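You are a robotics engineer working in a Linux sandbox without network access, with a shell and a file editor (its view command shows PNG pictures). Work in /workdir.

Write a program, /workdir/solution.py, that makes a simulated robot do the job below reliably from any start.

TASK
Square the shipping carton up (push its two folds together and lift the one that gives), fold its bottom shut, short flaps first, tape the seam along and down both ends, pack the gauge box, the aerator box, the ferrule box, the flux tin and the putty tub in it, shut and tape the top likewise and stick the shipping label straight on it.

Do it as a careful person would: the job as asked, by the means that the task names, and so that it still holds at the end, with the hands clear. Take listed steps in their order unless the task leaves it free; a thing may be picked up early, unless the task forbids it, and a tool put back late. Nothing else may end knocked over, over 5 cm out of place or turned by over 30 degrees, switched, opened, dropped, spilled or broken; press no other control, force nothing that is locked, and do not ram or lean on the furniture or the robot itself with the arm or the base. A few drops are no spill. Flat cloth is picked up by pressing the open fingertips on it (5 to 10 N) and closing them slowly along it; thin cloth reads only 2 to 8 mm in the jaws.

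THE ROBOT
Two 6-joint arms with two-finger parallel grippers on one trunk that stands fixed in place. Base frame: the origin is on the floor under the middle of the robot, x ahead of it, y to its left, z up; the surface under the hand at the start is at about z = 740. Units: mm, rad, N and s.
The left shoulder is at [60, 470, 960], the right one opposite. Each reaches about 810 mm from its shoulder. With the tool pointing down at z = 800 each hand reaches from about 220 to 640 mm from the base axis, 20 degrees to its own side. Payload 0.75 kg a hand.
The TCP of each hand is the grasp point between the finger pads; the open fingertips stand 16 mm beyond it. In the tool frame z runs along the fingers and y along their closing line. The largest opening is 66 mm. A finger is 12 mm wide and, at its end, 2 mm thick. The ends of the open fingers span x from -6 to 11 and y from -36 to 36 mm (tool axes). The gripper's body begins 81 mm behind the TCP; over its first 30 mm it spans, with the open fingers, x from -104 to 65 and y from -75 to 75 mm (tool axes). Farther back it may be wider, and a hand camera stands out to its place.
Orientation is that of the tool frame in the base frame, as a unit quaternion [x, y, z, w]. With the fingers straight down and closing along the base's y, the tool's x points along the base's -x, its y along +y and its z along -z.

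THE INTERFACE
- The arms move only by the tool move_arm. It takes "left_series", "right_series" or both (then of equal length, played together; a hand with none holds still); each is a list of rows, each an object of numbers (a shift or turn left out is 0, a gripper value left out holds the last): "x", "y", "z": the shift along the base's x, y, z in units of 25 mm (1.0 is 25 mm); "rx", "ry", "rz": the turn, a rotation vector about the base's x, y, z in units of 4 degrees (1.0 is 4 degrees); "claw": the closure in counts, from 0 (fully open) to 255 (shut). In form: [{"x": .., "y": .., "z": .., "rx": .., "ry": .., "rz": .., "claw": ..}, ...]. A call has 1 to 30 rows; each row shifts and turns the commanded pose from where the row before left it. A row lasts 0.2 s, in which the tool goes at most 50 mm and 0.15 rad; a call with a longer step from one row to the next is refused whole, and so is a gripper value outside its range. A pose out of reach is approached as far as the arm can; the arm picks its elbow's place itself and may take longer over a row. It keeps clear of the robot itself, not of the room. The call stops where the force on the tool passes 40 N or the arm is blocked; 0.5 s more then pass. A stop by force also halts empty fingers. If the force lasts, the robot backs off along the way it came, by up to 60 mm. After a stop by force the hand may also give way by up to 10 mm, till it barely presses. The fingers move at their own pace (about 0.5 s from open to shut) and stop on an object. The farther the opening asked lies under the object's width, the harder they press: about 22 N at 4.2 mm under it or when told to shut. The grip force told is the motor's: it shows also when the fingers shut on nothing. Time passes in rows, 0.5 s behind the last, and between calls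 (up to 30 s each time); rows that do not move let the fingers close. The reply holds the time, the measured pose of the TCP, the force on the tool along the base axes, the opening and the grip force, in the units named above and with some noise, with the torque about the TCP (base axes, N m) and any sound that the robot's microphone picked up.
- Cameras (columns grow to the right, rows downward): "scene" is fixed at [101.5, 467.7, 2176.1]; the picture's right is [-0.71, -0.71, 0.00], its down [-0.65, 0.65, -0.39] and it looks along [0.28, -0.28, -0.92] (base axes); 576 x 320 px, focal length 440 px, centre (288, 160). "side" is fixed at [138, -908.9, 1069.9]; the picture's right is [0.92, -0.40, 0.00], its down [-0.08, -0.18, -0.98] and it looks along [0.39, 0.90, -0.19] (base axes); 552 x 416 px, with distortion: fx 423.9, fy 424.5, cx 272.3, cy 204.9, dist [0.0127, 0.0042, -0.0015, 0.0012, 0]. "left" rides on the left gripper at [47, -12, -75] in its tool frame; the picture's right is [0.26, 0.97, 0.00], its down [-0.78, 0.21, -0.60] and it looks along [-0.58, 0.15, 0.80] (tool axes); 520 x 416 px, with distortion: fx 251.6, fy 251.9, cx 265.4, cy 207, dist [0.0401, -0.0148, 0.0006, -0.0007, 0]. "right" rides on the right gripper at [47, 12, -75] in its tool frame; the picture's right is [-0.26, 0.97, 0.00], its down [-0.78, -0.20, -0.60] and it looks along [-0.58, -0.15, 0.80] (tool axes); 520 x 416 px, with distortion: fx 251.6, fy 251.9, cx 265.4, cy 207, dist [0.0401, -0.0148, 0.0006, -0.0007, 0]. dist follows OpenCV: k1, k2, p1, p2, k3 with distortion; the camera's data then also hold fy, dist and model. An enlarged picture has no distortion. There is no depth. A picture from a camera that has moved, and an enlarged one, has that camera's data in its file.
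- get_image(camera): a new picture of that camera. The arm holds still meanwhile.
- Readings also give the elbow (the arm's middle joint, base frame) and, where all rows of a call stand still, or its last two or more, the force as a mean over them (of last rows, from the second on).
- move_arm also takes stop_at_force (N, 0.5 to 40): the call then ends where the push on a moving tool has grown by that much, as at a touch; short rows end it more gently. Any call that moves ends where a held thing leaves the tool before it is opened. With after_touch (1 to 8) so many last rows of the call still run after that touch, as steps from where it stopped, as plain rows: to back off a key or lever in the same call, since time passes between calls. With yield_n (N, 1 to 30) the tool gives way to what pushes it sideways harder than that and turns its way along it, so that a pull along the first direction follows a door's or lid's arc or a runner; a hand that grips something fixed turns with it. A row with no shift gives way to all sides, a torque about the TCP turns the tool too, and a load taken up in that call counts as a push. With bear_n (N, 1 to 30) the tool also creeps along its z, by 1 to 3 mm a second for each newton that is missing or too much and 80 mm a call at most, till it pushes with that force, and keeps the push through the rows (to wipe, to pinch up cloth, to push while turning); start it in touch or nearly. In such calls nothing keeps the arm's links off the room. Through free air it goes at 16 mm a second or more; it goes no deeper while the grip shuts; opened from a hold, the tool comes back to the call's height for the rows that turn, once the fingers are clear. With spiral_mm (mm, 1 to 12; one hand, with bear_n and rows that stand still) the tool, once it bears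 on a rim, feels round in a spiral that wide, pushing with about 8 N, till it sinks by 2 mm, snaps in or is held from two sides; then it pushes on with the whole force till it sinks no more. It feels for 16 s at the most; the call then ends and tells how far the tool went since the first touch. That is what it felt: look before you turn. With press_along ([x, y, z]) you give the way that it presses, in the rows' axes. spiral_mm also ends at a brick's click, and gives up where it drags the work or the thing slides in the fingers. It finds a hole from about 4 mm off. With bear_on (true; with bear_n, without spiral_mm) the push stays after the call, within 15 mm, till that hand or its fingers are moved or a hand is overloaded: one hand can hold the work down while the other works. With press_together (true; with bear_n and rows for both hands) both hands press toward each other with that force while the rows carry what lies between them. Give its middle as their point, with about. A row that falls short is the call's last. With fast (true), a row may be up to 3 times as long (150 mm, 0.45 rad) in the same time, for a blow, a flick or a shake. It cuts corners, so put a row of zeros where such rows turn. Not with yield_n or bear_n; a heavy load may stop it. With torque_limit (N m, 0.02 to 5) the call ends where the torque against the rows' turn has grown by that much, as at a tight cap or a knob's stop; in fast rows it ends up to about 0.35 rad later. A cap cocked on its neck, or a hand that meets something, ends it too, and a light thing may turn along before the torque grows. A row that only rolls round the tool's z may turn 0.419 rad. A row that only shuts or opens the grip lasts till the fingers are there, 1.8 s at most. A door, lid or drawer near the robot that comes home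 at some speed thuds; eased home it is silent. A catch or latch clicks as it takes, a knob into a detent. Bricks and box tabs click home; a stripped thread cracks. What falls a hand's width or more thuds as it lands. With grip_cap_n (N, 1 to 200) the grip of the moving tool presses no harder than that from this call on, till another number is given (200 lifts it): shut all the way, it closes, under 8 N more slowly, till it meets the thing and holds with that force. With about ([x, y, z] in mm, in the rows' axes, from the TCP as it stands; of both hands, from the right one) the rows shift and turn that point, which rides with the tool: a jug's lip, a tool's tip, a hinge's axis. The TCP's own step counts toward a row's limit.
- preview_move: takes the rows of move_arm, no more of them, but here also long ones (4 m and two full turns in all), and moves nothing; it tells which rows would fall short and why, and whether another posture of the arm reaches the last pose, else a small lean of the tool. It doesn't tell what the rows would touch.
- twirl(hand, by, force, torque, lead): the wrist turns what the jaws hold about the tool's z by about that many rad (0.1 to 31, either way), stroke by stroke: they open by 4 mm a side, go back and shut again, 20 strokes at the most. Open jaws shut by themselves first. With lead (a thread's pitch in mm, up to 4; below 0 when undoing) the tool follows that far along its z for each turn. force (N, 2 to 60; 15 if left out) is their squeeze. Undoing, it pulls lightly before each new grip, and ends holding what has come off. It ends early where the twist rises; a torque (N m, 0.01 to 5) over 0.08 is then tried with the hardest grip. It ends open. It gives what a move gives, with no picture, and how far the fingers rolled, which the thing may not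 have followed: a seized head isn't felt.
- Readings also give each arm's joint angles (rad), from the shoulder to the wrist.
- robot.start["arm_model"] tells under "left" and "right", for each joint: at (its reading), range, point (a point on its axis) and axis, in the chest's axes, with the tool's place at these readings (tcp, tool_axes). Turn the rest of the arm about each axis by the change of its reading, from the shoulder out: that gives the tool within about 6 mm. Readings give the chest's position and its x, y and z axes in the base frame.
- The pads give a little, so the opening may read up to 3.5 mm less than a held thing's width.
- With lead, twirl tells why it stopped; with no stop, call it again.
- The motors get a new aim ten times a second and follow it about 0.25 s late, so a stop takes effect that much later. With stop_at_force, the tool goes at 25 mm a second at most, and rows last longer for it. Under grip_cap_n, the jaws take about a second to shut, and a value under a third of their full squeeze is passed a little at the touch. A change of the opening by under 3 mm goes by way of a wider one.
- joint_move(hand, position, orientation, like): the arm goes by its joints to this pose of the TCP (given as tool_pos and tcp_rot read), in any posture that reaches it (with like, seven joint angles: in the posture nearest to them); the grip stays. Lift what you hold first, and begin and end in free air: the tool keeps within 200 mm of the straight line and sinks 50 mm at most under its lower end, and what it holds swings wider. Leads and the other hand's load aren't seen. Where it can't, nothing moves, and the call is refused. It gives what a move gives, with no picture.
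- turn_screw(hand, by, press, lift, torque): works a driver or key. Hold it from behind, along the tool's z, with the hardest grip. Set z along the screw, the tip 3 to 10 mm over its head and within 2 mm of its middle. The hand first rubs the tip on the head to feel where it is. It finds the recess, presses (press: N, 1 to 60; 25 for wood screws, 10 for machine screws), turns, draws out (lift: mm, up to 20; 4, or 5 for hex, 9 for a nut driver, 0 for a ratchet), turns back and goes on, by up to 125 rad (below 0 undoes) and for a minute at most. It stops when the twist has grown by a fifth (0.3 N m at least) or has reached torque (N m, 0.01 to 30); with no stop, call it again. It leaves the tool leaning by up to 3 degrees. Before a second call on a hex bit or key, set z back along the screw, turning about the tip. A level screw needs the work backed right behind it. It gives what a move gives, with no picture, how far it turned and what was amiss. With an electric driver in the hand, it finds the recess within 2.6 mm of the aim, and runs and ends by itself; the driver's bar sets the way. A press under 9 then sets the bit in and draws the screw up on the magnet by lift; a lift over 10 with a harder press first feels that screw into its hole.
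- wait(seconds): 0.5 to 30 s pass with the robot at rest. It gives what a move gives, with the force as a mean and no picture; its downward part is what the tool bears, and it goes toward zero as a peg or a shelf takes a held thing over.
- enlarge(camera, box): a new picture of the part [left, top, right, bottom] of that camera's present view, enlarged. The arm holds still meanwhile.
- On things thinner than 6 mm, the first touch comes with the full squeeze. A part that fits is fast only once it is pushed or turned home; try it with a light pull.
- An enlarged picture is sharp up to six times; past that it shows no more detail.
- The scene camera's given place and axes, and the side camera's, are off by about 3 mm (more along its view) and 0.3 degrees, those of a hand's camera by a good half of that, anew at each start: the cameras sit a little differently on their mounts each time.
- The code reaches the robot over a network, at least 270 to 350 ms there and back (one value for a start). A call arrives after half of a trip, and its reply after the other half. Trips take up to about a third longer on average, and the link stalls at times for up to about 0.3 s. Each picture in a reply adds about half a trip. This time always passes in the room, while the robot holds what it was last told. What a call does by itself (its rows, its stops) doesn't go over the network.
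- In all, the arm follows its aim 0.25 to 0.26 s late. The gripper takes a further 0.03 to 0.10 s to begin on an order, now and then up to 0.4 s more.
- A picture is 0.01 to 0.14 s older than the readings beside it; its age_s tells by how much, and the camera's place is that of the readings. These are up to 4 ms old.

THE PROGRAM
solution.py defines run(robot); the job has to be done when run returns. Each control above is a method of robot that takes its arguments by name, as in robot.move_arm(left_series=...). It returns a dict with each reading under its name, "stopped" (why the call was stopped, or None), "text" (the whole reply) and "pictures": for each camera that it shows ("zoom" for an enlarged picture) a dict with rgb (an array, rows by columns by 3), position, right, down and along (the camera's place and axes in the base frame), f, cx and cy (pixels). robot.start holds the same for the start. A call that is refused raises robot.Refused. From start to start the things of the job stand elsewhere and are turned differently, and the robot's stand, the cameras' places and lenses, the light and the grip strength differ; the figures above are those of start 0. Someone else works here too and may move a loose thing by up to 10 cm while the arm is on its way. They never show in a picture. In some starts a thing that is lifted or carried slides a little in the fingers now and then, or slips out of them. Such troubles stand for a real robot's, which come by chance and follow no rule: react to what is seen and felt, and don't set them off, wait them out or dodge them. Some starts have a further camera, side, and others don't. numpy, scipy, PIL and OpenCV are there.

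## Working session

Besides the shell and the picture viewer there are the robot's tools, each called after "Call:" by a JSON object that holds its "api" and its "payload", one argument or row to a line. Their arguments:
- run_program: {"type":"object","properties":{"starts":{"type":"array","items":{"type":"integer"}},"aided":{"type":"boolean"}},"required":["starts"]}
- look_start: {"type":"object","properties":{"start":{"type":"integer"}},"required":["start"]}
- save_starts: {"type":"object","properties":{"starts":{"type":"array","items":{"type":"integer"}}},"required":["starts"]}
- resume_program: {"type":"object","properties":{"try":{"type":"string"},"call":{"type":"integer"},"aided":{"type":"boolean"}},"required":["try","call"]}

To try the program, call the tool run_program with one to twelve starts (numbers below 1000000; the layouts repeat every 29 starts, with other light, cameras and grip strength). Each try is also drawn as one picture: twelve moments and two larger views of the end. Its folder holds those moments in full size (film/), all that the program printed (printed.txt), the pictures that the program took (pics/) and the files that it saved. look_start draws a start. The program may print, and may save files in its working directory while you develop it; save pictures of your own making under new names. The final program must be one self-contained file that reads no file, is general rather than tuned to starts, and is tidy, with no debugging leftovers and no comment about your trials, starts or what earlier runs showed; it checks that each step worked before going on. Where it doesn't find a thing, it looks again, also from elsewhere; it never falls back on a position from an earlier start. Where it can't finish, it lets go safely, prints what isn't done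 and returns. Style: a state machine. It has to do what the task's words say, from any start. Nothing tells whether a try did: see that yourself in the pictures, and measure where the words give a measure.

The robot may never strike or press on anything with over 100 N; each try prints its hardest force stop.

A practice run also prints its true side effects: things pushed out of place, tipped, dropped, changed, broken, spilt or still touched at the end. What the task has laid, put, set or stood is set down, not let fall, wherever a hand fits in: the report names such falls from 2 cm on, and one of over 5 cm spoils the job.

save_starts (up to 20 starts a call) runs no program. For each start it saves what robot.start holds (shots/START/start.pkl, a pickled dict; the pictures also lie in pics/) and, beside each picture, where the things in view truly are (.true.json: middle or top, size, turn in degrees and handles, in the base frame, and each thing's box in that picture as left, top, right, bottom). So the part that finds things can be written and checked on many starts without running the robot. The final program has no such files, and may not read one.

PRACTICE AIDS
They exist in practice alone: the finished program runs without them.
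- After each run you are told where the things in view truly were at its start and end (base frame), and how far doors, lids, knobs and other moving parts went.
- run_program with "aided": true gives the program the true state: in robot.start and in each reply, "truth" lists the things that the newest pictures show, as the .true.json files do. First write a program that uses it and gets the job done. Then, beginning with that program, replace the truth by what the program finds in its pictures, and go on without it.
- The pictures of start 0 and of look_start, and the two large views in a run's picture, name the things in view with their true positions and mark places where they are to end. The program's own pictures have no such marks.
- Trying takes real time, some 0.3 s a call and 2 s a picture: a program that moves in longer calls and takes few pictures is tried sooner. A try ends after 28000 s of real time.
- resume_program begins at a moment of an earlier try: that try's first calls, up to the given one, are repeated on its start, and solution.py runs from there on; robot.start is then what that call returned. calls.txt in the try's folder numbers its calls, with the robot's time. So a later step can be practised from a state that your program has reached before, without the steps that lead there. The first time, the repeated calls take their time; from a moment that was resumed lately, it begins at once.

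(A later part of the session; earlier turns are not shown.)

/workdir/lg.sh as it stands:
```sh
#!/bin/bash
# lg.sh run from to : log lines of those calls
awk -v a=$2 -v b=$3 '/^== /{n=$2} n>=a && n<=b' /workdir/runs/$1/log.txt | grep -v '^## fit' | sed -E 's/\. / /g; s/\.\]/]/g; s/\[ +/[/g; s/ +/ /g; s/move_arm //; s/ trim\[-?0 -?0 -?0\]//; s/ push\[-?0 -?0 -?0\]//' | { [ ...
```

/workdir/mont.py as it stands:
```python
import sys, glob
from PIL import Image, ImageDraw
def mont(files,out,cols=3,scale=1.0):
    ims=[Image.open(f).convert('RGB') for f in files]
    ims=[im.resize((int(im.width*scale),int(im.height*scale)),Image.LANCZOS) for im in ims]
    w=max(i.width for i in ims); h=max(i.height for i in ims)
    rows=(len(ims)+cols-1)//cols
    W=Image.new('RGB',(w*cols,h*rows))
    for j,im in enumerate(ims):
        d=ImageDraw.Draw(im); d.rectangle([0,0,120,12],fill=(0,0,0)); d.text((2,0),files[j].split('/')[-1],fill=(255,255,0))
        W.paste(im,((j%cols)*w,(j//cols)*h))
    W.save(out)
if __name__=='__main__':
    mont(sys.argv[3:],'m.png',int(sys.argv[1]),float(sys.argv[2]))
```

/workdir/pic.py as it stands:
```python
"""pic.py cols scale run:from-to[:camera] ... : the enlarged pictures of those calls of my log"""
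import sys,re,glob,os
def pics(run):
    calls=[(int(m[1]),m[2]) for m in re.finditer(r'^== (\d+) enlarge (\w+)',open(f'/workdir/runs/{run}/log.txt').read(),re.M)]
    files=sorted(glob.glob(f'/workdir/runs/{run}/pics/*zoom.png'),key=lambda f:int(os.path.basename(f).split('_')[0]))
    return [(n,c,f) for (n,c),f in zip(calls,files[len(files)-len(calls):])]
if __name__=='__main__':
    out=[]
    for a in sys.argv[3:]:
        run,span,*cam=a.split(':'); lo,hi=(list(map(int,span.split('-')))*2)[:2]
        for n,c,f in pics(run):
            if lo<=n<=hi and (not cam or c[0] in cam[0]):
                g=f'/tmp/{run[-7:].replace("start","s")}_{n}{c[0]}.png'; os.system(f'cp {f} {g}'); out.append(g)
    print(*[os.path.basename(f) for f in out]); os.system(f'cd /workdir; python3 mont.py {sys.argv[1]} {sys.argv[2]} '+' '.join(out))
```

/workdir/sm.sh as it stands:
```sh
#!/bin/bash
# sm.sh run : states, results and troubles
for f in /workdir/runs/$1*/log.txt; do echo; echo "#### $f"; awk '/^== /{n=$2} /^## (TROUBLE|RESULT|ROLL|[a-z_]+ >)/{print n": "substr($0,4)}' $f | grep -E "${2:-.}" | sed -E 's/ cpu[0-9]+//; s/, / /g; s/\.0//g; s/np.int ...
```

View /workdir/m.png

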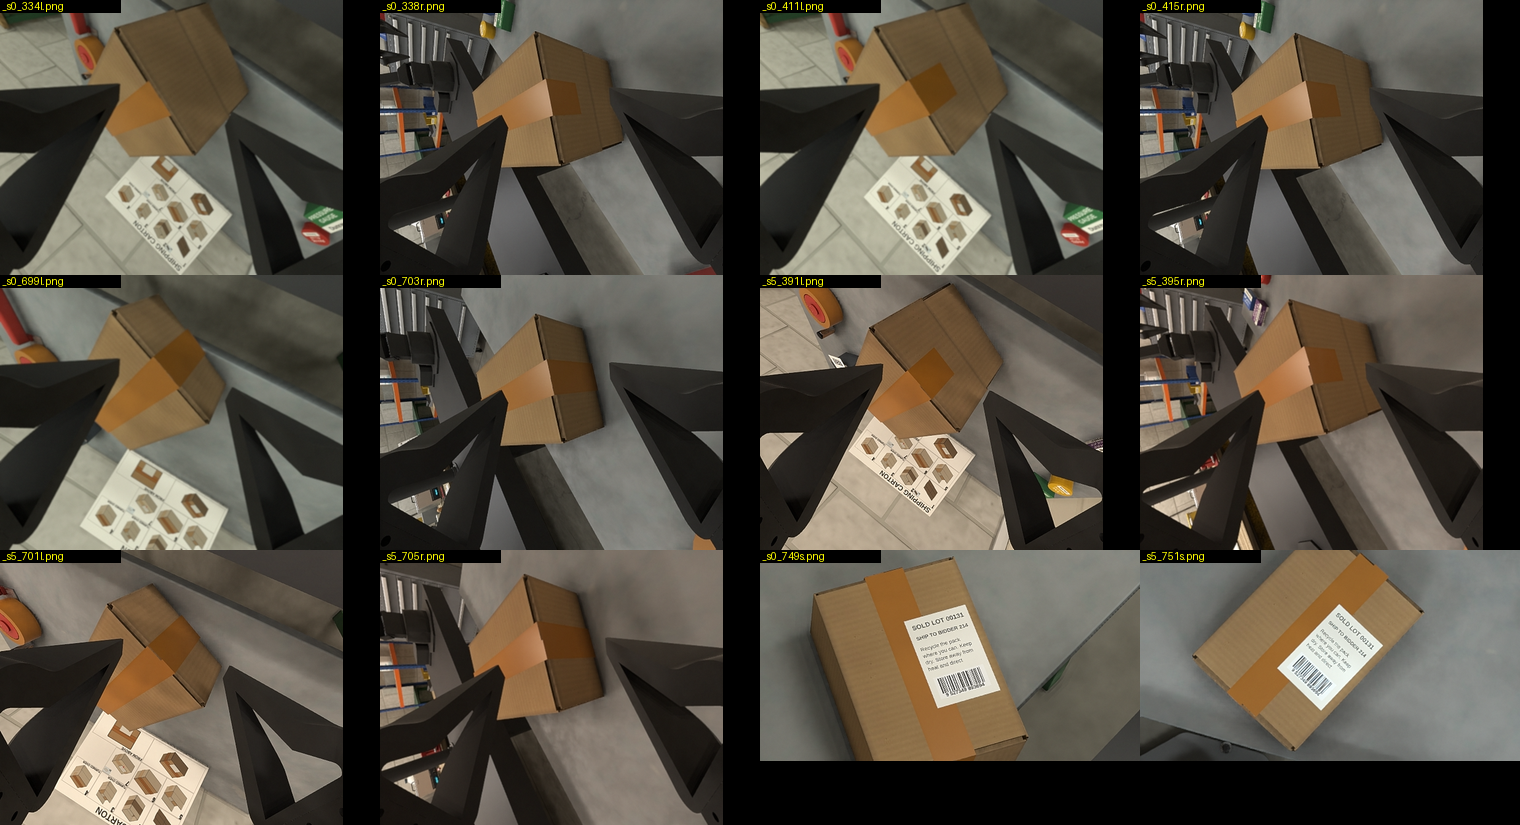

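```bash
cd /workdir; ./sm.sh 060_start4 | head -16 | tail -9; ./lg.sh 060_start4 246 285 | cut -c1-250
```

```text
183: slide > slide 01:57 [480 20 -90 3] lw=2 [[484 20 742] -90 0]
187: slide > square 01:57 [481 22 -90 3] lw=2 [[484 20 742] -90 0]
204: square > square 01:58 [481 22 -90 30] lw=19 [[487 19 742] -91 0]
221: square > square 02:00 [483 21 -92 87] lw=89 [[488 15 742] -92 0]
223: square > stand 02:00 [485 16 -92 89] lw=89 [[488 15 742] -92 0]
240: stand > place 02:01 [380 -30 -90 88 -5 -5 0 0] lb=-6 lw=89 rb=-1 [[296 -24 876] -90 90]
259: place > place 02:02 [405 -95 -28 88 -6 0 0 1] lb=-6 lw=89 rb=-2 [[368 -174 876] -27 90]
263: place > fold 02:02 [406 -96 -27 89 -6 -1 2 2] lb=-6 lw=89 rb=-2 [[368 -174 876] -27 90]
303: TROUBLE fold a move was cut short: stopped in row 14 (left hand): the force on the tool passed its limit at 40 N (the reading bb=28 fb=4 lb=82 lt=1 lw=88 rb=98 [[331 -115 876] -31 91]

246 3 l t545.0 | l p[365 111 1042] miss[-2 2 -0] r1 F[1 0 1] w66.0
247 11 r t548.4 | r p[352 -155 1037] miss[1 -1 4] r1 F[-5 -4 -3] w45.4
248 3 r t550.1 | r p[353 -153 1037] miss[0 -3 3] r1 F[-4 -5 -4] w66.2
249 enlarge scene |## spot carton True [380.3 -25.4 -90.2 88.9 -5.7 -0 1.2 1.1] true [296.0, -24.0, 876.0] -90.0
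250 2 lr t552.2 | l p[376 106 1012] miss[0 -0 0] r0 F[0 -1 2] w66.0 | r p[370 -154 1007] miss[-1 -1 4] r1 F[-1 1 3] w66.2
251 2 r t553.5 | r p[369 -157 1006] miss[1 2 5] r1 trim[-1 -1 4] F[-1 0 -4] w66.2
252 2 r t554.8 | r p[371 -155 1015] miss[-1 -0 -4] r1 trim[1 1 9] F[-4 -3 -2] w66.2
253 5 lr t556.9 | l p[383 97 968] miss[0 -0 1] r1 F[1 -0 4] w66.0 | r p[385 -146 974] miss[-0 -2 -5] r1 trim[1 1 9] F[-0 1 3] w66.2
254 3 lr t558.9 | l p[387 103 967] miss[-3 -6 2] r1 F[0 1 5] w2.5 | r p[389 -151 973] miss[-4 3 -3] r1 trim[1 1 9] F[2 0 6] w2.8
255 18 lr t563.4 | l p[289 -28 980] miss[-1 -2 -1] r0 F[-3 12 -4] w2.7 | r p[524 -150 987] miss[2 -3 -7] r1 trim[1 1 9] F[-13 -4 -5] w2.5
256 2 lr t564.7 | l p[290 -30 979] miss[-2 -0 -0] r0 trim[-1 -2 -1] F[-4 15 -4] w2.7 | r p[526 -152 982] miss[0 -1 -2] r1 trim[2 -2 2] F[-1 1 2] w2.5
257 4 lr t566.5 | l p[288 -32 967] miss[0 2 -2] r0 trim[-1 -2 -1] F[2 -6 5] w2.7 | r p[527 -150 971] miss[-1 -3 -5] r1 trim[2 -2 2] F[9 5 9] w2.4
258 3 lr t568.3 | l p[287 -32 964] miss[2 3 1] r0 trim[-1 -2 -1] F[2 -7 2] w44.5 | r p[527 -152 967] miss[-1 -1 -1] r0 trim[2 -2 2] F[5 2 3] w45.6
259 4 lr t570.1 | l p[271 -32 1016] miss[1 1 1] r0 trim[-1 -2 -1] F[-5 15 -5] w44.5 | r p[531 -177 1011] miss[-2 1 5] r0 trim[2 -2 2] F[2 1 -4] w45.6 |## place > place cpu1 02:02 [405, -95, -28, 88, -6, 0, 0, 1] lb=-6 lw=89 rb=-2 [[368.0, -174.0, 876
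260 wait t571.6 |## MARK place@260
261 26 l t577.7 | l p[208 401 985] miss[-0 1 -1] r1 F[3 -3 3] w44.5
262 23 r t583.2 | r p[211 -397 984] miss[-1 1 1] r1 F[4 1 3] w45.6
263 enlarge scene |## spot carton True [406 -96.5 -26.8 88.7 -6.1 -0.8 1.7 1.9] true [368.0, -174.0, 876.0] -27.0 |## place > fold cpu0 02:02 [406, -96, -27, 89, -6, -1, 2, 2] lb=-6 lw=89 rb=-2 [[368.0, -174.0, 876.0], -27.0, 90]
264 wait t585.6 |## MARK fold@264
265 enlarge scene |## spot carton True [406 -96.5 -26.9 88.7 -5.8 -0.8 1.7 2 ] true [368.0, -174.0, 876.0] -27.0
266 26 r t592.4 | r p[576 -148 1028] miss[0 -1 0] r0 F[-14 -7 -6] w45.6
267 3 r t594.2 | r p[576 -146 1028] miss[0 -2 -0] r0 F[-12 -6 -5] w66.0
268 23 l t599.8 | l p[268 18 1074] miss[2 0 -1] r0 F[-0 7 -2] w44.5
269 3 l t601.5 | l p[268 15 1075] miss[2 2 -2] r1 F[-1 2 0] w10.7
270 enlarge scene |## spot carton True [406.1 -96.3 -27 88.6 -5.7 -0.6 1.8 6.2] true [368.0, -174.0, 876.0] -27.0
271 4 lr t603.9 | l p[303 2 995] miss[1 -0 -0] r1 F[0 -1 4] w10.7 | r p[582 -151 983] miss[1 -2 6] r0 F[16 9 4] w66.0
272 2 r t605.3 | r p[582 -152 994] miss[0 -0 -5] r1 trim[1 -2 6] F[-1 0 -3] w66.0
273 2 r t606.6 | r p[583 -153 985] miss[-1 0 4] r0 trim[1 -2 1] F[16 8 3] w66.0
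274 2 lr t608.0 | l p[318 -6 994] miss[1 1 -0] r0 F[-4 9 -1] push[1 -0 0] w10.7 | r p[570 -146 984] miss[-2 0 4] r0 trim[1 -2 1] F[16 4 3] push[-1 0 0] w65.5
275 3 lr t609.6 | l p[341 -19 989] miss[2 2 -2] r1 trim[1 0 -0] F[-8 8 2] push[3 -2 -2] w10.8 | r p[543 -135 979] miss[-1 3 2] r1 trim[-1 -2 4] F[11 0 1] push[-3 2 -2] w65.1
276 3 lr t611.1 | l p[359 -27 969] miss[-1 2 -2] r1 trim[2 2 -1] F[-6 6 6] push[3 -1 -4] w10.8 | r p[522 -124 964] miss[-1 3 -3] r1 trim[-1 0 5] F[12 2 6] push[-3 1 -4] w65.5
277 3 lr t612.7 | l p[367 -19 936] miss[-7 -7 8] r1 trim[2 2 -3] F[1 -1 7] push[2 -1 -7] w10.4 | r p[512 -115 934] miss[7 -6 5] r1 trim[-1 2 4] F[2 1 7] push[-2 1 -7] w66.1
278 2 lr t614.0 | l p[352 -22 919] miss[2 -1 10] r1 trim[-2 -2 2] F[2 -3 8] push[-0 0 -9] w10.5 | r p[516 -117 912] miss[10 -6 11] r3 trim[3 -1 7] F[-9 -1 3] push[0 -0 -9] w66.2
279 4 l t615.7 | l p[350 -17 912] miss[-3 -3 8] r1 F[7 -10 13] push[-0 0 -16] w9.9
280 3 r t617.2 | r p[522 -126 897] miss[3 3 12] r2 trim[1 -2 1] F[-1 2 5] push[3 -1 -7] w66.2
281 3 r t618.7 | r p[529 -128 892] miss[-4 5 1] r1 trim[2 -0 9] F[-3 3 5] push[4 -2 -5] w66.2
282 5 r t620.6 | r p[517 -122 880] miss[4 1 13] r1 trim[1 -2 1] F[6 5 -0] push[0 -0 -4] w44.4
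283 2 r t622.0 | r p[515 -120 881] miss[5 -1 13] r1 trim[1 -2 1] F[8 6 -0] push[0 -0 -3] w18.7
284 wait t634.9
285 3 r t636.4 | r p[513 -119 883] miss[7 -2 11] r1 trim[1 -2 1] F[6 4 -1] push[0 -0 -3] w36.4
```

```bash
cd /workdir && ./sm.sh 060_start1 . 170 | head -24 | tail -20
```

```text
136: clear > slide 01:55 [439 -151 -63 3] lw=2 [[436 -150 742] -62 0]
148: slide > slide 01:56 [480 -40 -90 3] lw=2 [[478 -39 742] -90 0]
152: slide > square 01:56 [480 -40 -90 3] lw=2 [[478 -39 742] -90 0]
169: square > square 01:57 [480 -40 -90 30] lw=19 [[477 -38 742] -91 0]
185: square > square 01:58 [478 -37 -91 87] lw=95 [[477 -153 742] -91 0]
190: TROUBLE square the carton is no longer where it was lw=94 [[477 -153 742] -91 0]
192: square > stand 01:59 [476 -153 -91 94] lw=94 [[477 -153 742] -91 0]
206: TROUBLE stand a move was cut short: right hand out of reach approached as far as the arm can: row 1 (row 1: the arm would mee lw=94 [[477 -153 742] -91 0]
218: TROUBLE stand a move was cut short: right hand out of reach approached as far as the arm can: row 1 (row 1: the arm would mee lw=94 [[477 -153 742] -91 0]
230: TROUBLE stand a move was cut short: stopped in row 3 (right hand): the force on the tool passed its limit at 51 N (the reading lw=94 [[477 -153 742] -91 0]
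242: TROUBLE stand a move was cut short: right hand out of reach approached as far as the arm can: row 1 (row 1: the arm would mee lw=94 [[477 -153 742] -91 0]
257: stand > place 02:01 [380 -30 -90 88 -5 -5 0 0] lb=-7 lw=90 rb=-1 [[291 -24 876] -91 90]
276: place > place 02:02 [405 -95 -28 88 -8 -5 0 0] lb=-7 lw=90 rb=-1 [[364 -166 876] -28 90]
280: place > fold 02:02 [405 -89 -28 89 -8 -1 0 -1] lb=-7 lw=90 rb=-1 [[364 -166 876] -28 90]
319: TROUBLE fold a move was cut short: stopped in row 11 (right hand): the force on the tool passed its limit at 40 N (the readin bb=15 bt=2 fb=6 ft=2 lb=77 lw=89 rb=98 
328: fold > place 02:05 [367 -52 -18 88 1 2 -1 2] bb=3 bt=1 fb=1 ft=-1 lb=76 lw=88 rb=98 [[337 -133 876] -18 90]
346: TROUBLE place the fingers missed a flap bb=3 bt=1 fb=1 ft=-1 lb=76 lw=88 rb=98 [[337 -133 876] -18 90]
361: TROUBLE place the fingers missed a flap bb=3 bt=1 fb=1 ft=-1 lb=76 lw=88 rb=98 [[337 -133 876] -18 90]
376: TROUBLE place the fingers missed a flap bb=3 bt=1 fb=1 ft=-1 lb=76 lw=88 rb=98 [[337 -133 876] -18 90]
391: TROUBLE place the fingers missed a flap bb=3 bt=1 fb=1 ft=-1 lb=76 lw=88 rb=98 [[337 -133 876] -18 90]
```

```bash
cd /workdir && ./lg.sh 060_start4 286 303 | cut -c1-200; ./lg.sh 060_start1 303 319 | cut -c1-200;  ./lg.sh 060_start0 240 258 | cut -c1-200
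```

```text
286 12 r t639.7 | r p[525 -127 1050] miss[-1 3 1] r1 trim[1 -2 1] F[-10 -6 -5] w66.1
287 11 l t642.8 | l p[296 7 1040] miss[-1 -0 2] r0 F[-1 0 -3] w10.3
288 4 l t644.5 | l p[284 113 1060] miss[-2 1 2] r0 F[-0 -7 1] w10.3
289 10 r t647.5 | r p[313 -17 966] miss[2 1 1] r1 trim[1 -2 1] F[0 -0 3] w66.1
290 2 r t648.9 | r p[313 -17 964] miss[2 0 3] r1 trim[2 -1 2] F[-3 -4 -0] w66.1
291 2 r t650.2 | r p[316 -16 969] miss[-1 -0 -2] r1 trim[4 -1 6] F[-5 -8 -1] w66.1
292 9 r t652.9 | r p[303 -11 909] miss[12 -6 0] r1 trim[4 -1 6] F[0 0 9] push[-3 1 -7] w66.1
293 3 r t654.5 | r p[311 -17 891] miss[4 0 3] r2 trim[11 -5 6] F[1 1 6] push[-4 2 -5] w66.0
294 5 r t656.5 | r p[319 -22 889] miss[-1 4 5] r1 trim[4 -1 6] F[-1 -2 3] push[-0 0 -4] w44.2
295 2 r t657.7 | r p[322 -24 889] miss[-3 5 5] r1 trim[4 -1 6] F[-2 -2 2] push[-0 0 -3] w20.3
296 wait t670.6
297 3 r t672.4 | r p[323 -24 889] miss[-4 5 4] r1 trim[4 -1 6] F[0 -0 3] push[-0 0 -3] w35.9
298 12 r t675.7 | r p[319 -17 1053] miss[-5 0 -2] r0 trim[4 -1 6] F[1 -0 -4] w65.9
299 5 r t677.6 | r p[314 -167 1055] miss[-6 -2 -4] r1 trim[4 -1 6] F[2 4 2] w40.2
300 10 lr t680.5 | l p[423 30 991] miss[-4 -2 -5] r1 F[1 -0 7] w0.0 | r p[314 -171 986] miss[-6 3 -0] r1 trim[4 -1 6] F[0 -0 3] w40.2
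301 2 lr t681.9 | l p[422 28 990] miss[-3 0 -4] r1 trim[-4 -2 -5] F[1 2 9] w0.0 | r p[307 -168 986] miss[1 -0 0] r1 trim[-2 2 6] F[5 3 0] w40.2
302 2 l t683.3 | l p[420 27 991] miss[-1 1 -5] r2 trim[-7 -2 -9] F[5 -4 13] w0.0
303 22 lr t686.9 | l p[439 8 987] miss[-53 -58 -53] r7 trim[-7 -2 -9] F[3 -3 4] push[-0 -0 -9] w0.0 | r p[358 -129 984] miss[-14 33 -52] r4 trim[-2 2 6] F[1 0 1] push[0 0 -9] w40.5 | !! stopped in row

303 12 r t636.2 | r p[522 -119 1049] miss[2 1 3] r0 trim[4 0 -2] F[-12 -7 -6] w65.7
304 11 l t639.2 | l p[294 16 1045] miss[2 -0 -3] r1 trim[-4 -3 13] F[0 -1 -6] w9.6
305 4 l t640.9 | l p[283 121 1069] miss[3 3 -7] r1 trim[-4 -3 13] F[1 -8 1] w9.6
306 10 r t643.7 | r p[313 -9 965] miss[3 1 2] r1 trim[4 0 -2] F[-0 1 3] w65.7
307 2 r t645.0 | r p[314 -6 966] miss[1 -1 1] r1 trim[6 2 0] F[-5 -8 -1] w65.7
308 9 r t647.6 | r p[300 9 924] miss[16 -17 -15] r3 trim[6 2 0] F[-3 1 21] push[-3 1 -7] w65.9
309 3 r t649.1 | r p[301 14 923] miss[14 -22 -29] r6 trim[16 -8 -9] F[-4 3 34] push[-4 2 -5] w66.0
310 5 r t650.9 | r p[313 13 928] miss[6 -23 -35] r6 trim[6 2 0] F[-8 -3 22] push[-0 0 -4] w44.5
311 2 r t652.2 | r p[311 14 928] miss[9 -24 -35] r6 trim[6 2 0] F[-10 -4 20] push[-0 0 -3] w22.1
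312 wait t665.0
313 3 r t666.6 | r p[317 12 928] miss[2 -22 -35] r6 trim[6 2 0] F[-5 -1 22] push[-0 0 -3] w36.3
314 12 r t669.9 | r p[316 -7 1051] miss[-1 -1 0] r0 trim[6 2 0] F[-1 -1 -4] w66.0
315 5 r t671.7 | r p[308 -159 1052] miss[-3 -0 -1] r0 trim[6 2 0] F[3 5 2] w40.1
316 10 lr t674.7 | l p[421 34 995] miss[-0 2 -10] r1 trim[-4 -3 13] F[1 0 5] w0.0 | r p[309 -160 984] miss[-3 1 2] r0 trim[6 2 0] F[0 1 4] w40.1
317 2 lr t675.9 | l p[422 34 990] miss[-1 2 -5] r2 trim[-5 -1 3] F[2 -3 10] w0.0 | r p[306 -160 983] miss[0 1 3] r0 trim[4 3 2] F[4 2 -3] w40.1
318 2 lr t677.1 | l p[422 34 991] miss[-1 2 -5] r2 trim[-6 1 -2] F[4 -6 11] w0.0 | r p[306 -160 989] miss[0 0 -3] r0 trim[4 3 6] F[1 0 -6] w40.1
319 22 lr t680.1 | l p[441 31 977] miss[-55 -74 -42] r5 trim[-6 1 -2] F[5 -4 3] push[-0 -0 -9] w0.0 | r p[338 -121 990] miss[6 33 -58] r1 trim[4 3 6] F[2 -0 2] push[0 0 -9] w39.9 | !! stopped in row 1

240 wait t548.0
241 3 r t549.6 | r p[519 -131 907] miss[3 -6 -13] r1 trim[-2 2 6] F[2 3 -0] push[0 -0 -3] w36.3
242 12 r t552.9 | r p[530 -137 1071] miss[-4 -3 -19] r2 trim[-2 2 6] F[-10 -6 -5] w66.1
243 11 l t556.0 | l p[300 -6 1053] miss[4 6 -11] r1 trim[-3 -3 1] F[0 -1 -5] w10.2
244 4 l t557.6 | l p[292 101 1076] miss[3 6 -14] r2 trim[-3 -3 1] F[1 -7 2] w10.2
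245 10 r t560.5 | r p[323 -19 985] miss[-1 -5 -18] r2 trim[-2 2 6] F[0 0 3] w66.1
246 2 r t561.7 | r p[321 -24 965] miss[1 -0 2] r2 trim[-3 -3 -13] F[0 2 3] w66.1
247 9 r t564.4 | r p[312 -26 900] miss[10 1 9] r1 trim[-3 -3 -13] F[2 1 6] push[-3 1 -7] w66.1
248 3 r t565.9 | r p[317 -22 893] miss[5 -2 1] r1 trim[3 -3 -8] F[1 0 4] push[-3 2 -5] w66.1
249 5 r t568.4 | r p[323 -29 888] miss[2 3 6] r1 trim[-3 -3 -13] F[0 3 3] push[-0 0 -4] w43.3
250 2 r t570.0 | r p[326 -30 888] miss[-0 3 6] r1 trim[-3 -3 -13] F[1 2 1] push[-0 0 -3] w20.7 | !! stopped in row 2 (right hand): the held thing left the tool; the commanded pose is now the measured 
251 1 lr t571.6 | l p[293 104 1070] miss[2 4 -8] r1 trim[-3 -3 1] F[0 1 4] w10.2 | r p[323 -29 887] miss[3 2 7] r1 trim[-3 -3 -13] F[-2 -4 3] push[-0 0 -3] w23.3
252 wait t584.4
253 3 r t586.0 | r p[323 -29 885] miss[3 3 9] r0 trim[-3 -3 -13] F[0 -1 3] push[-0 0 -3] w36.5
254 12 r t589.3 | r p[319 -23 1049] miss[2 -1 3] r2 trim[-3 -3 -13] F[1 0 -4] w65.7
255 5 r t591.1 | r p[308 -177 1050] miss[1 1 1] r2 trim[-3 -3 -13] F[2 5 2] w39.6
256 10 lr t594.0 | l p[425 12 997] miss[3 4 -11] r1 trim[-3 -3 1] F[1 -1 4] w0.0 | r p[309 -178 981] miss[-0 2 5] r1 trim[-3 -3 -13] F[0 1 3] w39.6
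257 2 lr t595.2 | l p[429 17 985] miss[-1 -1 1] r1 trim[-0 1 -10] F[0 -1 4] w0.0 | r p[308 -175 986] miss[1 -1 0] r1 trim[-3 -1 -8] F[0 -0 -5] w39.6
258 22 lr t600.5 | l p[384 -67 934] miss[8 5 0] r2 trim[-0 1 -10] F[2 -6 14] push[-0 -0 -9] w0.0 | r p[347 -101 938] miss[2 -4 -6] r2 trim[-3 -1 -8] F[1 -3 12] push[0 0 -9] w39.6
```

```bash
cd /workdir && ./lg.sh 060_start1 170 190 | cut -c1-220
```

```text
170 wait t353.2 |## MARK square@170
171 enlarge scene |## spot carton True [477.6 -37 -91.4 24.2] true [477.0, -38.0, 742.0] -91.0
172 15 r t358.1 | r p[477 -325 891] miss[1 -0 2] r0 F[2 0 1] w66.0
173 1 l t359.1 | l p[479 93 832] miss[1 -2 0] r1 F[-6 2 -1] w0.0
174 enlarge scene |## spot carton True [478.7 -37.1 -91.4 17.1] true [477.0, -38.0, 742.0] -91.0
175 4 lr t361.7 | l p[477 95 759] miss[1 0 -2] r0 F[-0 -0 3] w0.0 | r p[473 -325 842] miss[0 -1 -0] r0 F[1 0 3] w66.0
176 2 l t363.0 | l p[476 95 755] miss[2 -0 2] r0 trim[1 0 -2] F[-8 4 4] w0.0
177 2 l t364.2 | l p[481 94 759] miss[-3 1 -2] r0 trim[3 0 1] F[-8 4 2] w0.0
178 6 l t366.3 | l p[477 81 742] miss[1 3 0] r0 trim[3 0 1] F[-8 6 4] push[-0 -2 -2] w0.0
179 4 l t367.9 | l p[477 80 740] miss[1 4 2] r1 trim[3 0 1] F[-5 11 22] push[-0 -8 -18] w0.0
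180 30 r t374.7 | r p[483 -204 914] miss[-8 -2 -20] r2 F[-5 -11 16] push[0 7 -8] w24.7
181 8 r t377.2 | r p[483 -157 927] miss[-7 -9 -23] r3 F[-9 -9 30] push[0 6 -16] w32.9
182 18 l t381.8 | l p[481 125 938] miss[-2 -0 4] r0 trim[3 0 1] F[-1 0 -5] w0.0
183 20 r t386.6 | r p[494 -44 882] miss[-14 6 -30] r2 F[-14 -17 28] push[0 0 -9] w58.8
184 wait t399.4
185 18 r t404.0 | r p[477 -207 973] miss[-1 2 1] r1 F[1 -0 -5] w65.7 |## square > square cpu1 01:58 [478, -37, -91, 87] lw=95 [[477.0, -153.0, 742.0], -91.0, 0]
186 wait t405.3 |## MARK square@186
187 enlarge scene |## spot carton True [477.9 -74.7 -91.4 68.3] true [477.0, -153.0, 742.0] -91.0
188 3 r t407.7 | r p[483 -273 977] miss[-2 -0 0] r1 F[10 2 -1] w65.7
189 4 l t409.4 | l p[479 52 834] miss[2 1 -2] r0 F[-8 6 1] w0.0
190 enlarge scene |## spot carton True [476.8 -153.1 -91.4 94.2] true [477.0, -153.0, 742.0] -91.0 |## TROUBLE square the carton is no longer where it was lw=94 [[477.0, -153.0, 742.0], -91.0, 0]
```

```bash
cd /workdir && ./lg.sh 059_start6 183 233 | grep -v '^$' | sed -E 's/ F\[[^]]*\]//g; s/ trim\[[^]]*\]//g; s/ r[0-9]+ / /g; s/\.0//g; s/enlarge side//' | cut -c1-170
```

```text
183 3 l t429.2 | l p[308 20 1081] miss[-1 2 -7] w10.4
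184 4 lr t430.8 | l p[314 5 1000] miss[-1 1 -6] w10.4 | r p[590 -155 984] miss[-2 2 4] w65.8
185 2 lr t432.1 | l p[315 7 995] miss[-2 -0 -0] w10.4 | r p[588 -153 991] miss[0 -1 -2] w65.8
186 2 lr t433.3 | l p[327 -2 994] miss[1 1 0] push[1 -0 0] w10.4 | r p[573 -144 990] miss[1 -1 -1] push[-1 0 0] w65.8
187 get_image side
188  |## lw=88 rb=5 [[364, -171, 876], -28, 90]
189 3 lr t436.1 | l p[350 -16 989] miss[2 2 -2] push[3 -2 -2] w10.9 | r p[548 -132 983] miss[0 -0 -2] push[-3 2 -2] w65.2
190  |## lb=21 lw=87 rb=25 [[362, -173, 876], -29, 90]
191 3 lr t438.2 | l p[368 -24 970] miss[-1 2 -4] push[3 -2 -4] w10.6 | r p[524 -118 959] miss[3 -3 2] push[-3 2 -4] w65.5
192  |## lb=44 lw=87 rb=61 [[362, -173, 876], -29, 90]
193 3 lr t440.3 | l p[370 -20 941] miss[-2 -3 4] push[2 -1 -7] w10.6 | r p[518 -115 939] miss[7 -5 -0] push[-2 1 -7] w65.9
194  |## bb=-1 lb=77 lw=88 rb=81 [[362, -173, 876], -29, 90]
195 2 lr t442.3 | l p[364 -14 919] miss[-2 -6 10] push[-0 0 -9] w10.6 | r p[524 -119 914] miss[8 -4 10] push[0 -0 -9] w65.9
196  |## bb=-1 lb=117 lw=88 rb=107 [[363, -174, 876], -29, 90]
197 4 l t444.6 | l p[362 -12 915] miss[-7 -4 5] push[-0 0 -16] w10
198  |## bb=-1 lb=124 lw=88 rb=109 [[362, -173, 877], -29, 90]
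199 3 r t446.7 | r p[528 -125 901] miss[3 2 8] push[3 -1 -7] w65.9
200  |## bb=-1 lb=124 lw=89 rb=125 [[361, -174, 877], -30, 90]
201 3 r t448.7 | r p[532 -124 897] miss[-2 1 -3] push[4 -2 -5] w65.9
202  |## bb=-1 lb=125 lw=88 rb=132 [[362, -173, 877], -29, 90]
203 5 r t451.1 | r p[521 -117 887] miss[7 -4 7] push[0 -0 -4] w44.2
204  |## bb=-1 lb=125 lw=88 rb=137 [[362, -173, 878], -29, 90]
205 2 r t453.3 | r p[524 -119 891] miss[3 -2 3] push[0 -0 -3] w22.1 | !! stopped in row 2 (right hand): the held thing left the tool; the commanded pose is now the measur
206 1 lr t454.9 | l p[357 -9 907] miss[-1 -7 13] push[-0 0 -16] w10.7 | r p[520 -114 901] miss[6 -6 -7] push[0 -0 -3] w19.3
207  |## bb=-1 lb=127 lw=90 rb=152 [[356, -169, 880], -28, 90]
208 wait t468.4
209 3 r t470 | r p[521 -112 905] miss[6 -9 -12] push[0 -0 -3] w36.6
210 12 r t473.3 | r p[533 -119 1070] miss[-2 -4 -18] w65.9
211 11 l t476.4 | l p[304 7 1046] miss[-0 4 -4] w10.5
212 4 l t478.1 | l p[292 115 1068] miss[1 4 -6] w10.5
213 10 r t481 | r p[325 -9 986] miss[-2 -4 -19] w65.9
214 2 r t482.2 | r p[322 -12 965] miss[0 -0 2] w65.9
215 9 r t484.9 | r p[310 -11 898] miss[13 -1 11] push[-3 1 -7] w65.9
216  |## lb=120 lw=89 rb=90 [[344, -161, 876], -25, 90]
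217 3 r t486.8 | r p[315 -9 893] miss[8 -3 1] push[-4 2 -5] w65.9
218  |## bt=1 lb=122 lw=89 rb=90 [[345, -160, 876], -25, 90]
219 5 r t489.7 | r p[320 -14 887] miss[6 -0 6] push[-0 0 -4] w46.9
220  |## lb=136 lw=88 rb=90 [[352, -165, 876], -25, 90]
221 2 r t491.4 | r p[322 -16 887] miss[5 1 7] push[-0 0 -3] w21.1
222  |## lb=156 lw=88 rb=90 [[362, -172, 876], -26, 90]
223 wait t504.9
224 3 r t506.9 | r p[324 -16 887] miss[4 1 6] push[-0 0 -3] w35.9
225 12 r t510.2 | r p[324 -13 1049] miss[-1 -0 3] w65.9
226 5 r t512.4 | r p[315 -164 1051] miss[-1 -0 -0] w39.6
227 10 lr t515.4 | l p[428 28 992] miss[0 2 -6] w0.1 | r p[314 -166 984] miss[-1 1 2] w39.6
228 2 lr t516.7 | l p[427 29 986] miss[1 1 0] w0.1 | r p[315 -167 982] miss[-1 3 4] w39.6
229 2 r t518.1 | r p[312 -161 988] miss[1 -4 -2] w39.6
230 22 lr t523.5 | l p[387 -53 934] miss[7 5 -0] push[-0 -0 -9] w0.1 | r p[349 -90 935] miss[2 -3 -3] push[0 0 -9] w39.6
231  |## bb=90 fb=90 lb=95 lw=89 rb=92 [[360, -160, 876], -25, 90]
232 wait t537
233 12 lr t540.2 | l p[404 -24 1040] miss[-0 1 3] w0.1 | r p[340 -110 1044] miss[1 -5 -5] w39.6 |## fold > tape cpu1 [413, -94, -28, 90, 80, 85, 54, 54] bb=53 bt=1 fb=53 
```

```bash
cd /workdir && for r in 060_start0:163:177 060_start4:206:221 060_start5:0:0; do IFS=: read a b c <<< "$r"; [ $b = 0 ] && b=$(grep -o 'MARK square@[0-9]*' runs/$a/log.txt | sed -n 2p | cut -d@ -f2) && c=$((b+16)); ./lg.sh $a $b $c | grep -E 'spot|[0-9] r t' | sed -E 's/\.0//g' | cut -c1-150; echo; done; python3 pic.py 4 0.65 060_start1:171-174 060_start1:187-190 060_start3:70-130:l
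```

```text
163 enlarge scene |## spot carton True [480.3 24.5 -100.4 21.1] true [474, 26, 742] -100
164 13 r t356.2 | r p[435 -265 884] miss[0 1 4] r0 F[1 0 2] w65.9
166 enlarge scene |## spot carton True [480.4 24.3 -100.4 20.8] true [474, 26, 742] -100
169 2 r t362.2 | r p[430 -262 835] miss[0 -1 -2] r1 trim[2 1 6] F[-1 1 -5] w65.9
172 30 r t372.7 | r p[464 -139 915] miss[-12 -3 -21] r2 trim[2 1 6] F[-5 -11 19] push[1 7 -8] w25.4
173 9 r t375.3 | r p[463 -100 906] miss[-4 -2 -2] r0 trim[2 1 6] F[-1 -6 14] push[1 6 -16] w37.3
175 20 r t384.6 | r p[487 19 855] miss[-5 4 -3] r1 trim[2 1 6] F[-7 -10 10] push[0 0 -9] w60.4
177 18 r t401.9 | r p[457 -141 978] miss[-4 0 -3] r0 trim[2 1 6] F[0 1 -4] w65.9 |## square > square cpu1 01:58 [480, 24, -100, 87] fb=1 lw=92 [[473, 

206 enlarge scene |## spot carton True [483.3 20.6 -91.5 19.9] true [487, 19, 742] -91
207 14 r t434.5 | r p[472 -268 879] miss[0 -1 3] r0 F[1 0 1] w65.8
209 enlarge scene |## spot carton True [483.5 20.7 -91.6 19.7] true [487, 19, 742] -91
216 30 r t453.2 | r p[476 -140 900] miss[6 -9 -7] r1 trim[-0 -1 3] F[-5 -8 9] push[0 7 -8] w30.1
217 9 r t456.4 | r p[477 -100 904] miss[5 -7 -1] r1 trim[-0 -1 3] F[-5 -8 18] push[0 6 -16] w36.2
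219 20 r t465.8 | r p[488 14 852] miss[-2 6 -0] r1 trim[-0 -1 3] F[-9 -10 11] push[0 0 -9] w60.4
221 18 r t483.3 | r p[481 -149 974] miss[-0 2 -0] r0 trim[-0 -1 3] F[2 0 -4] w65.8 |## square > square cpu0 02:00 [483, 21, -92, 87] lw=89 [[488, 15, 

214 enlarge scene |## spot carton True [470.8 20.5 -88.6 21.4] true [474, 25, 742] -89
215 14 r t473.1 | r p[477 -276 882] miss[1 -1 2] r0 F[0 2 2] w65.8
217 enlarge scene |## spot carton True [471.1 21.1 -88.6 20.7] true [474, 25, 742] -89
219 2 r t477.6 | r p[478 -271 831] miss[2 -1 3] r1 trim[1 0 3] F[-1 -1 -0] w65.8
220 2 r t479 | r p[482 -271 835] miss[-2 -1 -1] r1 trim[3 -0 6] F[-4 -1 -3] w65.8
223 30 r t489.6 | r p[485 -145 915] miss[-8 -3 -21] r2 trim[3 -0 6] F[-5 -11 16] push[-0 7 -8] w25.3
224 9 r t492.2 | r p[482 -99 927] miss[-6 -8 -24] r3 trim[3 -0 6] F[-8 -11 26] push[-0 6 -16] w32.3
226 20 r t501.6 | r p[491 12 882] miss[-18 8 -30] r2 trim[3 -0 6] F[-14 -18 23] push[-0 0 -9] w59.4
228 18 r t518.9 | r p[480 -148 976] miss[-3 0 -1] r1 trim[3 -0 6] F[-1 -0 -5] w66.1 |## square > square cpu1 02:00 [471, 20, -89, 87] lw=94 [[470, -70

_s1_171s.png _s1_174s.png _s1_187s.png _s1_190s.png _s3_83l.png _s3_100l.png _s3_124l.png
```

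View /workdir/m.png

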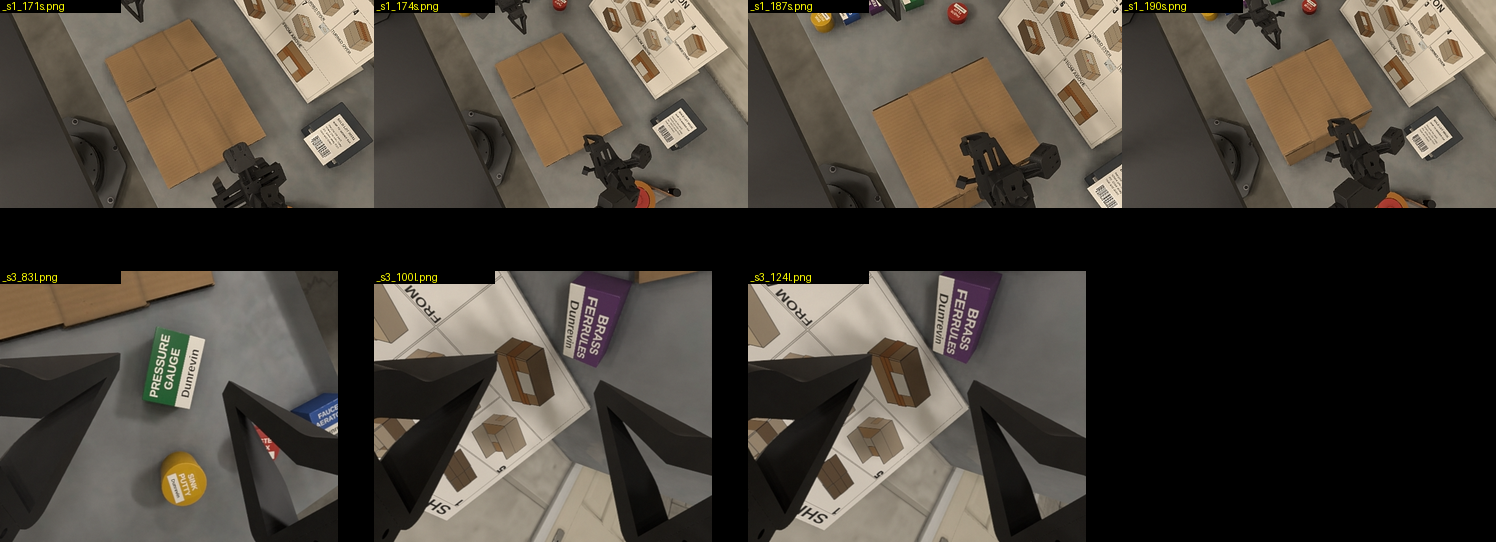

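```bash
cd /workdir && Q=1 ./lg.sh 060_start1 194 206 | grep -v enlarge | sed -E 's/\.0 / /g' | cut -c1-330 | tail -7; grep -h 'would mee' runs/060_start1/log.txt | head -1;  Q=1 ./lg.sh 060_start1 229 230 | cut -c1-400; Q=1 ./lg.sh 060_start3 96 124 | cut -c1-200
```

```text
199 30 r t432.8 | r p[227 -297 1043] miss[-2 1 -1] r0 F[2 5 2] w65.7 q[1.11 -0.47 2.07 -0.28 1.5 -1.23]
200 24 r t438.6 | r p[325 -270 882] miss[-1 1 -1] r0 F[-1 2 4] w65.7 q[1.14 -0.02 2.7 -1.75 0.84 -0.67]
201 3 r t440 | r p[325 -271 881] miss[-1 1 1] r0 F[-0 2 1] w55.7 q[1.13 -0.02 2.7 -1.75 0.83 -0.67]
203 2 lr t441.8 | l p[347 -14 867] miss[-1 0 0] r0 F[-2 8 3] w55.5 q[1.34 0.6 1.71 -1.48 0.85 -0.95] | r p[341 -267 868] miss[-1 -0 -0] r0 F[-3 -3 2] w55.7 q[1.06 0.07 2.68 -1.88 0.83 -0.58]
204 6 lr t442.9 | l p[354 -16 863] miss[30 -9 -18] r0 F[-3 8 3] w55.5 q[1.33 0.62 1.69 -1.49 0.84 -0.95] | r p[343 -267 867] miss[35 4 -22] r0 F[-4 -3 3] w55.7 q[1.06 0.08 2.67 -1.89 0.83 -0.58] | !! right hand out of reach, approached as far as the arm can: row 1 (row 1: the arm would meet the robot's body; short by 7 mm and 0 
205 5 lr t443.9 | l p[364 -19 857] miss[20 -6 -11] r0 F[-2 7 3] w55.5 q[1.31 0.64 1.67 -1.51 0.82 -0.95] | r p[343 -266 867] miss[35 4 -22] r0 F[-3 -3 2] w55.7 q[1.06 0.08 2.67 -1.89 0.83 -0.58] | !! right hand out of reach, approached as far as the arm can: row 1 (row 1: the arm would meet the robot's body; short by 19 mm and 0
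206 4 lr t444.9 | l p[372 -21 850] miss[12 -3 -4] r0 F[-3 7 3] w55.5 q[1.29 0.67 1.64 -1.52 0.82 -0.94] | r p[343 -266 867] miss[35 4 -22] r0 F[-4 -2 3] w55.7 q[1.06 0.08 2.67 -1.89 0.83 -0.58] | !! right hand out of reach, approached as far as the arm can: row 1 (row 1: the arm would meet the robot's body; short by 26 mm and 0.
   !! right hand out of reach, approached as far as the arm can: row 1 (row 1: the arm would meet the robot's body; short by 7.0 mm and 0.0 rad)

229 6 lr t476.8 | l p[354 -18 860] miss[30 -7 -15] r1 trim[-7 -4 5] F[-2 8 3] w55.5 q[1.33 0.63 1.67 -1.46 0.85 -0.98] | r p[345 -267 866] miss[33 5 -21] r0 trim[-2 1 1] F[-4 -3 4] w55.7 q[1.05 0.08 2.67 -1.9 0.82 -0.56] | !! right hand out of reach, approached as far as the arm can: row 1 (row 1: the arm would meet the robot's body; short by 5.0 mm and 0.0 rad)
230 5 lr t478.0 | l p[359 -19 850] miss[25 -6 -5] r1 trim[-7 -4 5] F[1 -8 -5] w55.5 q[1.32 0.66 1.66 -1.49 0.84 -0.95] | r p[347 -262 864] miss[31 -1 -19] r1 trim[-2 1 1] F[-0 -2 4] w55.7 q[1.04 0.1 2.66 -1.93 0.82 -0.56] | !! stopped in row 3 (right hand): the force on the tool passed its limit at 51 N (the readings are from after the stop) (hand on the robot's body); the commanded pose is now th

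96 5 l t200.7 | l p[312 337 837] miss[-2 1 -2] r0 trim[1 -2 3] F[-2 1 -5] w62.5 q[0.04 0 2.47 0.85 0.8 1.03]
97 enlarge scene |## spot ferrule box True [657.6 147.8 51.2] true [653.0, 153.0, 754.0] 51.0
98 20 l t207.4 | l p[638 141 840] miss[3 2 3] r1 F[-10 7 2] w62.5 q[0.6 0.83 1.1 -0.5 0.71 1.69]
99 2 l t208.7 | l p[641 140 844] miss[0 2 -1] r1 trim[3 2 3] F[-11 6 1] w62.5 q[0.6 0.84 1.08 -0.49 0.72 1.68]
100 enlarge left |## spot ferrule box True [656.1 146.9 49.8] true [653.0, 153.0, 754.0] 51.0
101 3 l t210.9 | l p[658 150 794] miss[-5 -2 -3] r0 trim[3 2 3] F[-10 6 3] w62.5 q[0.56 0.95 1.05 -0.5 0.63 1.68]
102 2 l t212.1 | l p[654 151 788] miss[-1 -2 3] r0 trim[-2 -0 0] F[7 -5 -2] w62.5 q[0.57 0.95 1.07 -0.52 0.62 1.7 ]
103 2 l t213.4 | l p[650 148 787] miss[3 0 4] r1 trim[-2 -2 3] F[-4 2 -2] w62.5 q[0.58 0.95 1.07 -0.52 0.64 1.7 ]
104 6 l t215.5 | l p[661 143 761] miss[2 5 -6] r1 trim[-2 -2 3] F[-7 4 4] w62.5 q[0.57 1.03 1 -0.54 0.6 1.71]
105 2 l t216.8 | l p[661 143 759] miss[1 5 -4] r1 trim[-1 3 -2] F[2 -5 9] w62.5 q[0.57 1.03 1 -0.56 0.59 1.73]
106 2 l t218.0 | l p[661 143 759] miss[1 5 -4] r1 trim[0 7 -6] F[1 -5 10] w62.2 q[0.57 1.03 1.02 -0.56 0.57 1.73]
107 3 l t219.7 | l p[662 145 757] miss[1 3 -2] r1 trim[0 7 -6] F[2 -2 7] w47.9 q[0.56 1.03 1.02 -0.56 0.56 1.73]
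108 3 l t221.4 | l p[663 143 760] miss[-1 5 -5] r2 trim[0 7 -6] F[-1 -2 6] w64.0 q[0.56 1.03 1.02 -0.57 0.56 1.73]
109 3 l t222.9 | l p[662 158 836] miss[0 -10 8] r1 trim[0 7 -6] F[-0 1 -5] w65.8 q[0.55 0.88 1.02 -0.43 0.71 1.57] |## TROUBLE clear the fingers missed the ferrule box lw=2 [[452.0, 60.0, 742.0], -105
110 wait t224.2 |## MARK clear@110
111 enlarge scene |## spot carton True [456.1 55.6 -105 3.1] true [452.0, 60.0, 742.0] -105.0
112 enlarge scene |## spot gauge box True [306.4 341.3 89.3] true [302.0, 344.0, 758.0] -90.0
113 enlarge scene |## spot aerator box False [309.4 430.7 173.7] true [305.0, 434.0, 755.0] 174.0
114 22 lr t231.6 | l p[215 394 982] miss[2 -1 0] r1 F[4 -1 3] w65.8 q[0.39 -0.64 2.34 0.08 1.44 1.97] | r p[220 -401 994] miss[-0 -1 -2] r1 F[0 1 -1] w65.9 q[0.43 -0.64 2.32 0 1.44 -1.15]
115 enlarge scene |## spot aerator box True [310 430.5 174.8] true [305.0, 434.0, 755.0] 174.0
116 enlarge scene |## spot ferrule box True [661.5 147.1 47.5] true [657.0, 152.0, 754.0] 48.0
117 enlarge scene |## spot flux tin True [411.9 413.1 -0 ] true [407.0, 416.0, 752.0] 152.0
118 enlarge scene |## spot putty tub True [519 384.9 -0 ] true [514.0, 388.0, 759.0] 75.0
119 enlarge scene |## spot ferrule box True [661.4 147.1 47.7] true [657.0, 152.0, 754.0] 48.0
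120 21 l t241.4 | l p[645 141 844] miss[1 2 0] r0 F[-12 8 1] w65.8 q[0.58 0.84 1.09 -0.44 0.69 1.59]
121 3 l t242.8 | l p[646 140 844] miss[-1 4 -0] r1 F[-11 7 2] w61.8 q[0.58 0.84 1.08 -0.45 0.68 1.59]
122 2 l t244.1 | l p[641 143 835] miss[4 0 9] r1 trim[-1 4 -0] F[13 -8 -4] w61.8 q[0.58 0.84 1.11 -0.45 0.67 1.59]
123 2 l t245.4 | l p[646 146 843] miss[-0 -3 1] r1 trim[3 4 9] F[-1 -0 -5] w61.8 q[0.57 0.83 1.09 -0.42 0.7 1.56]
124 enlarge left |## spot ferrule box True [659.7 146.3 46.8] true [657.0, 152.0, 754.0] 48.0
```

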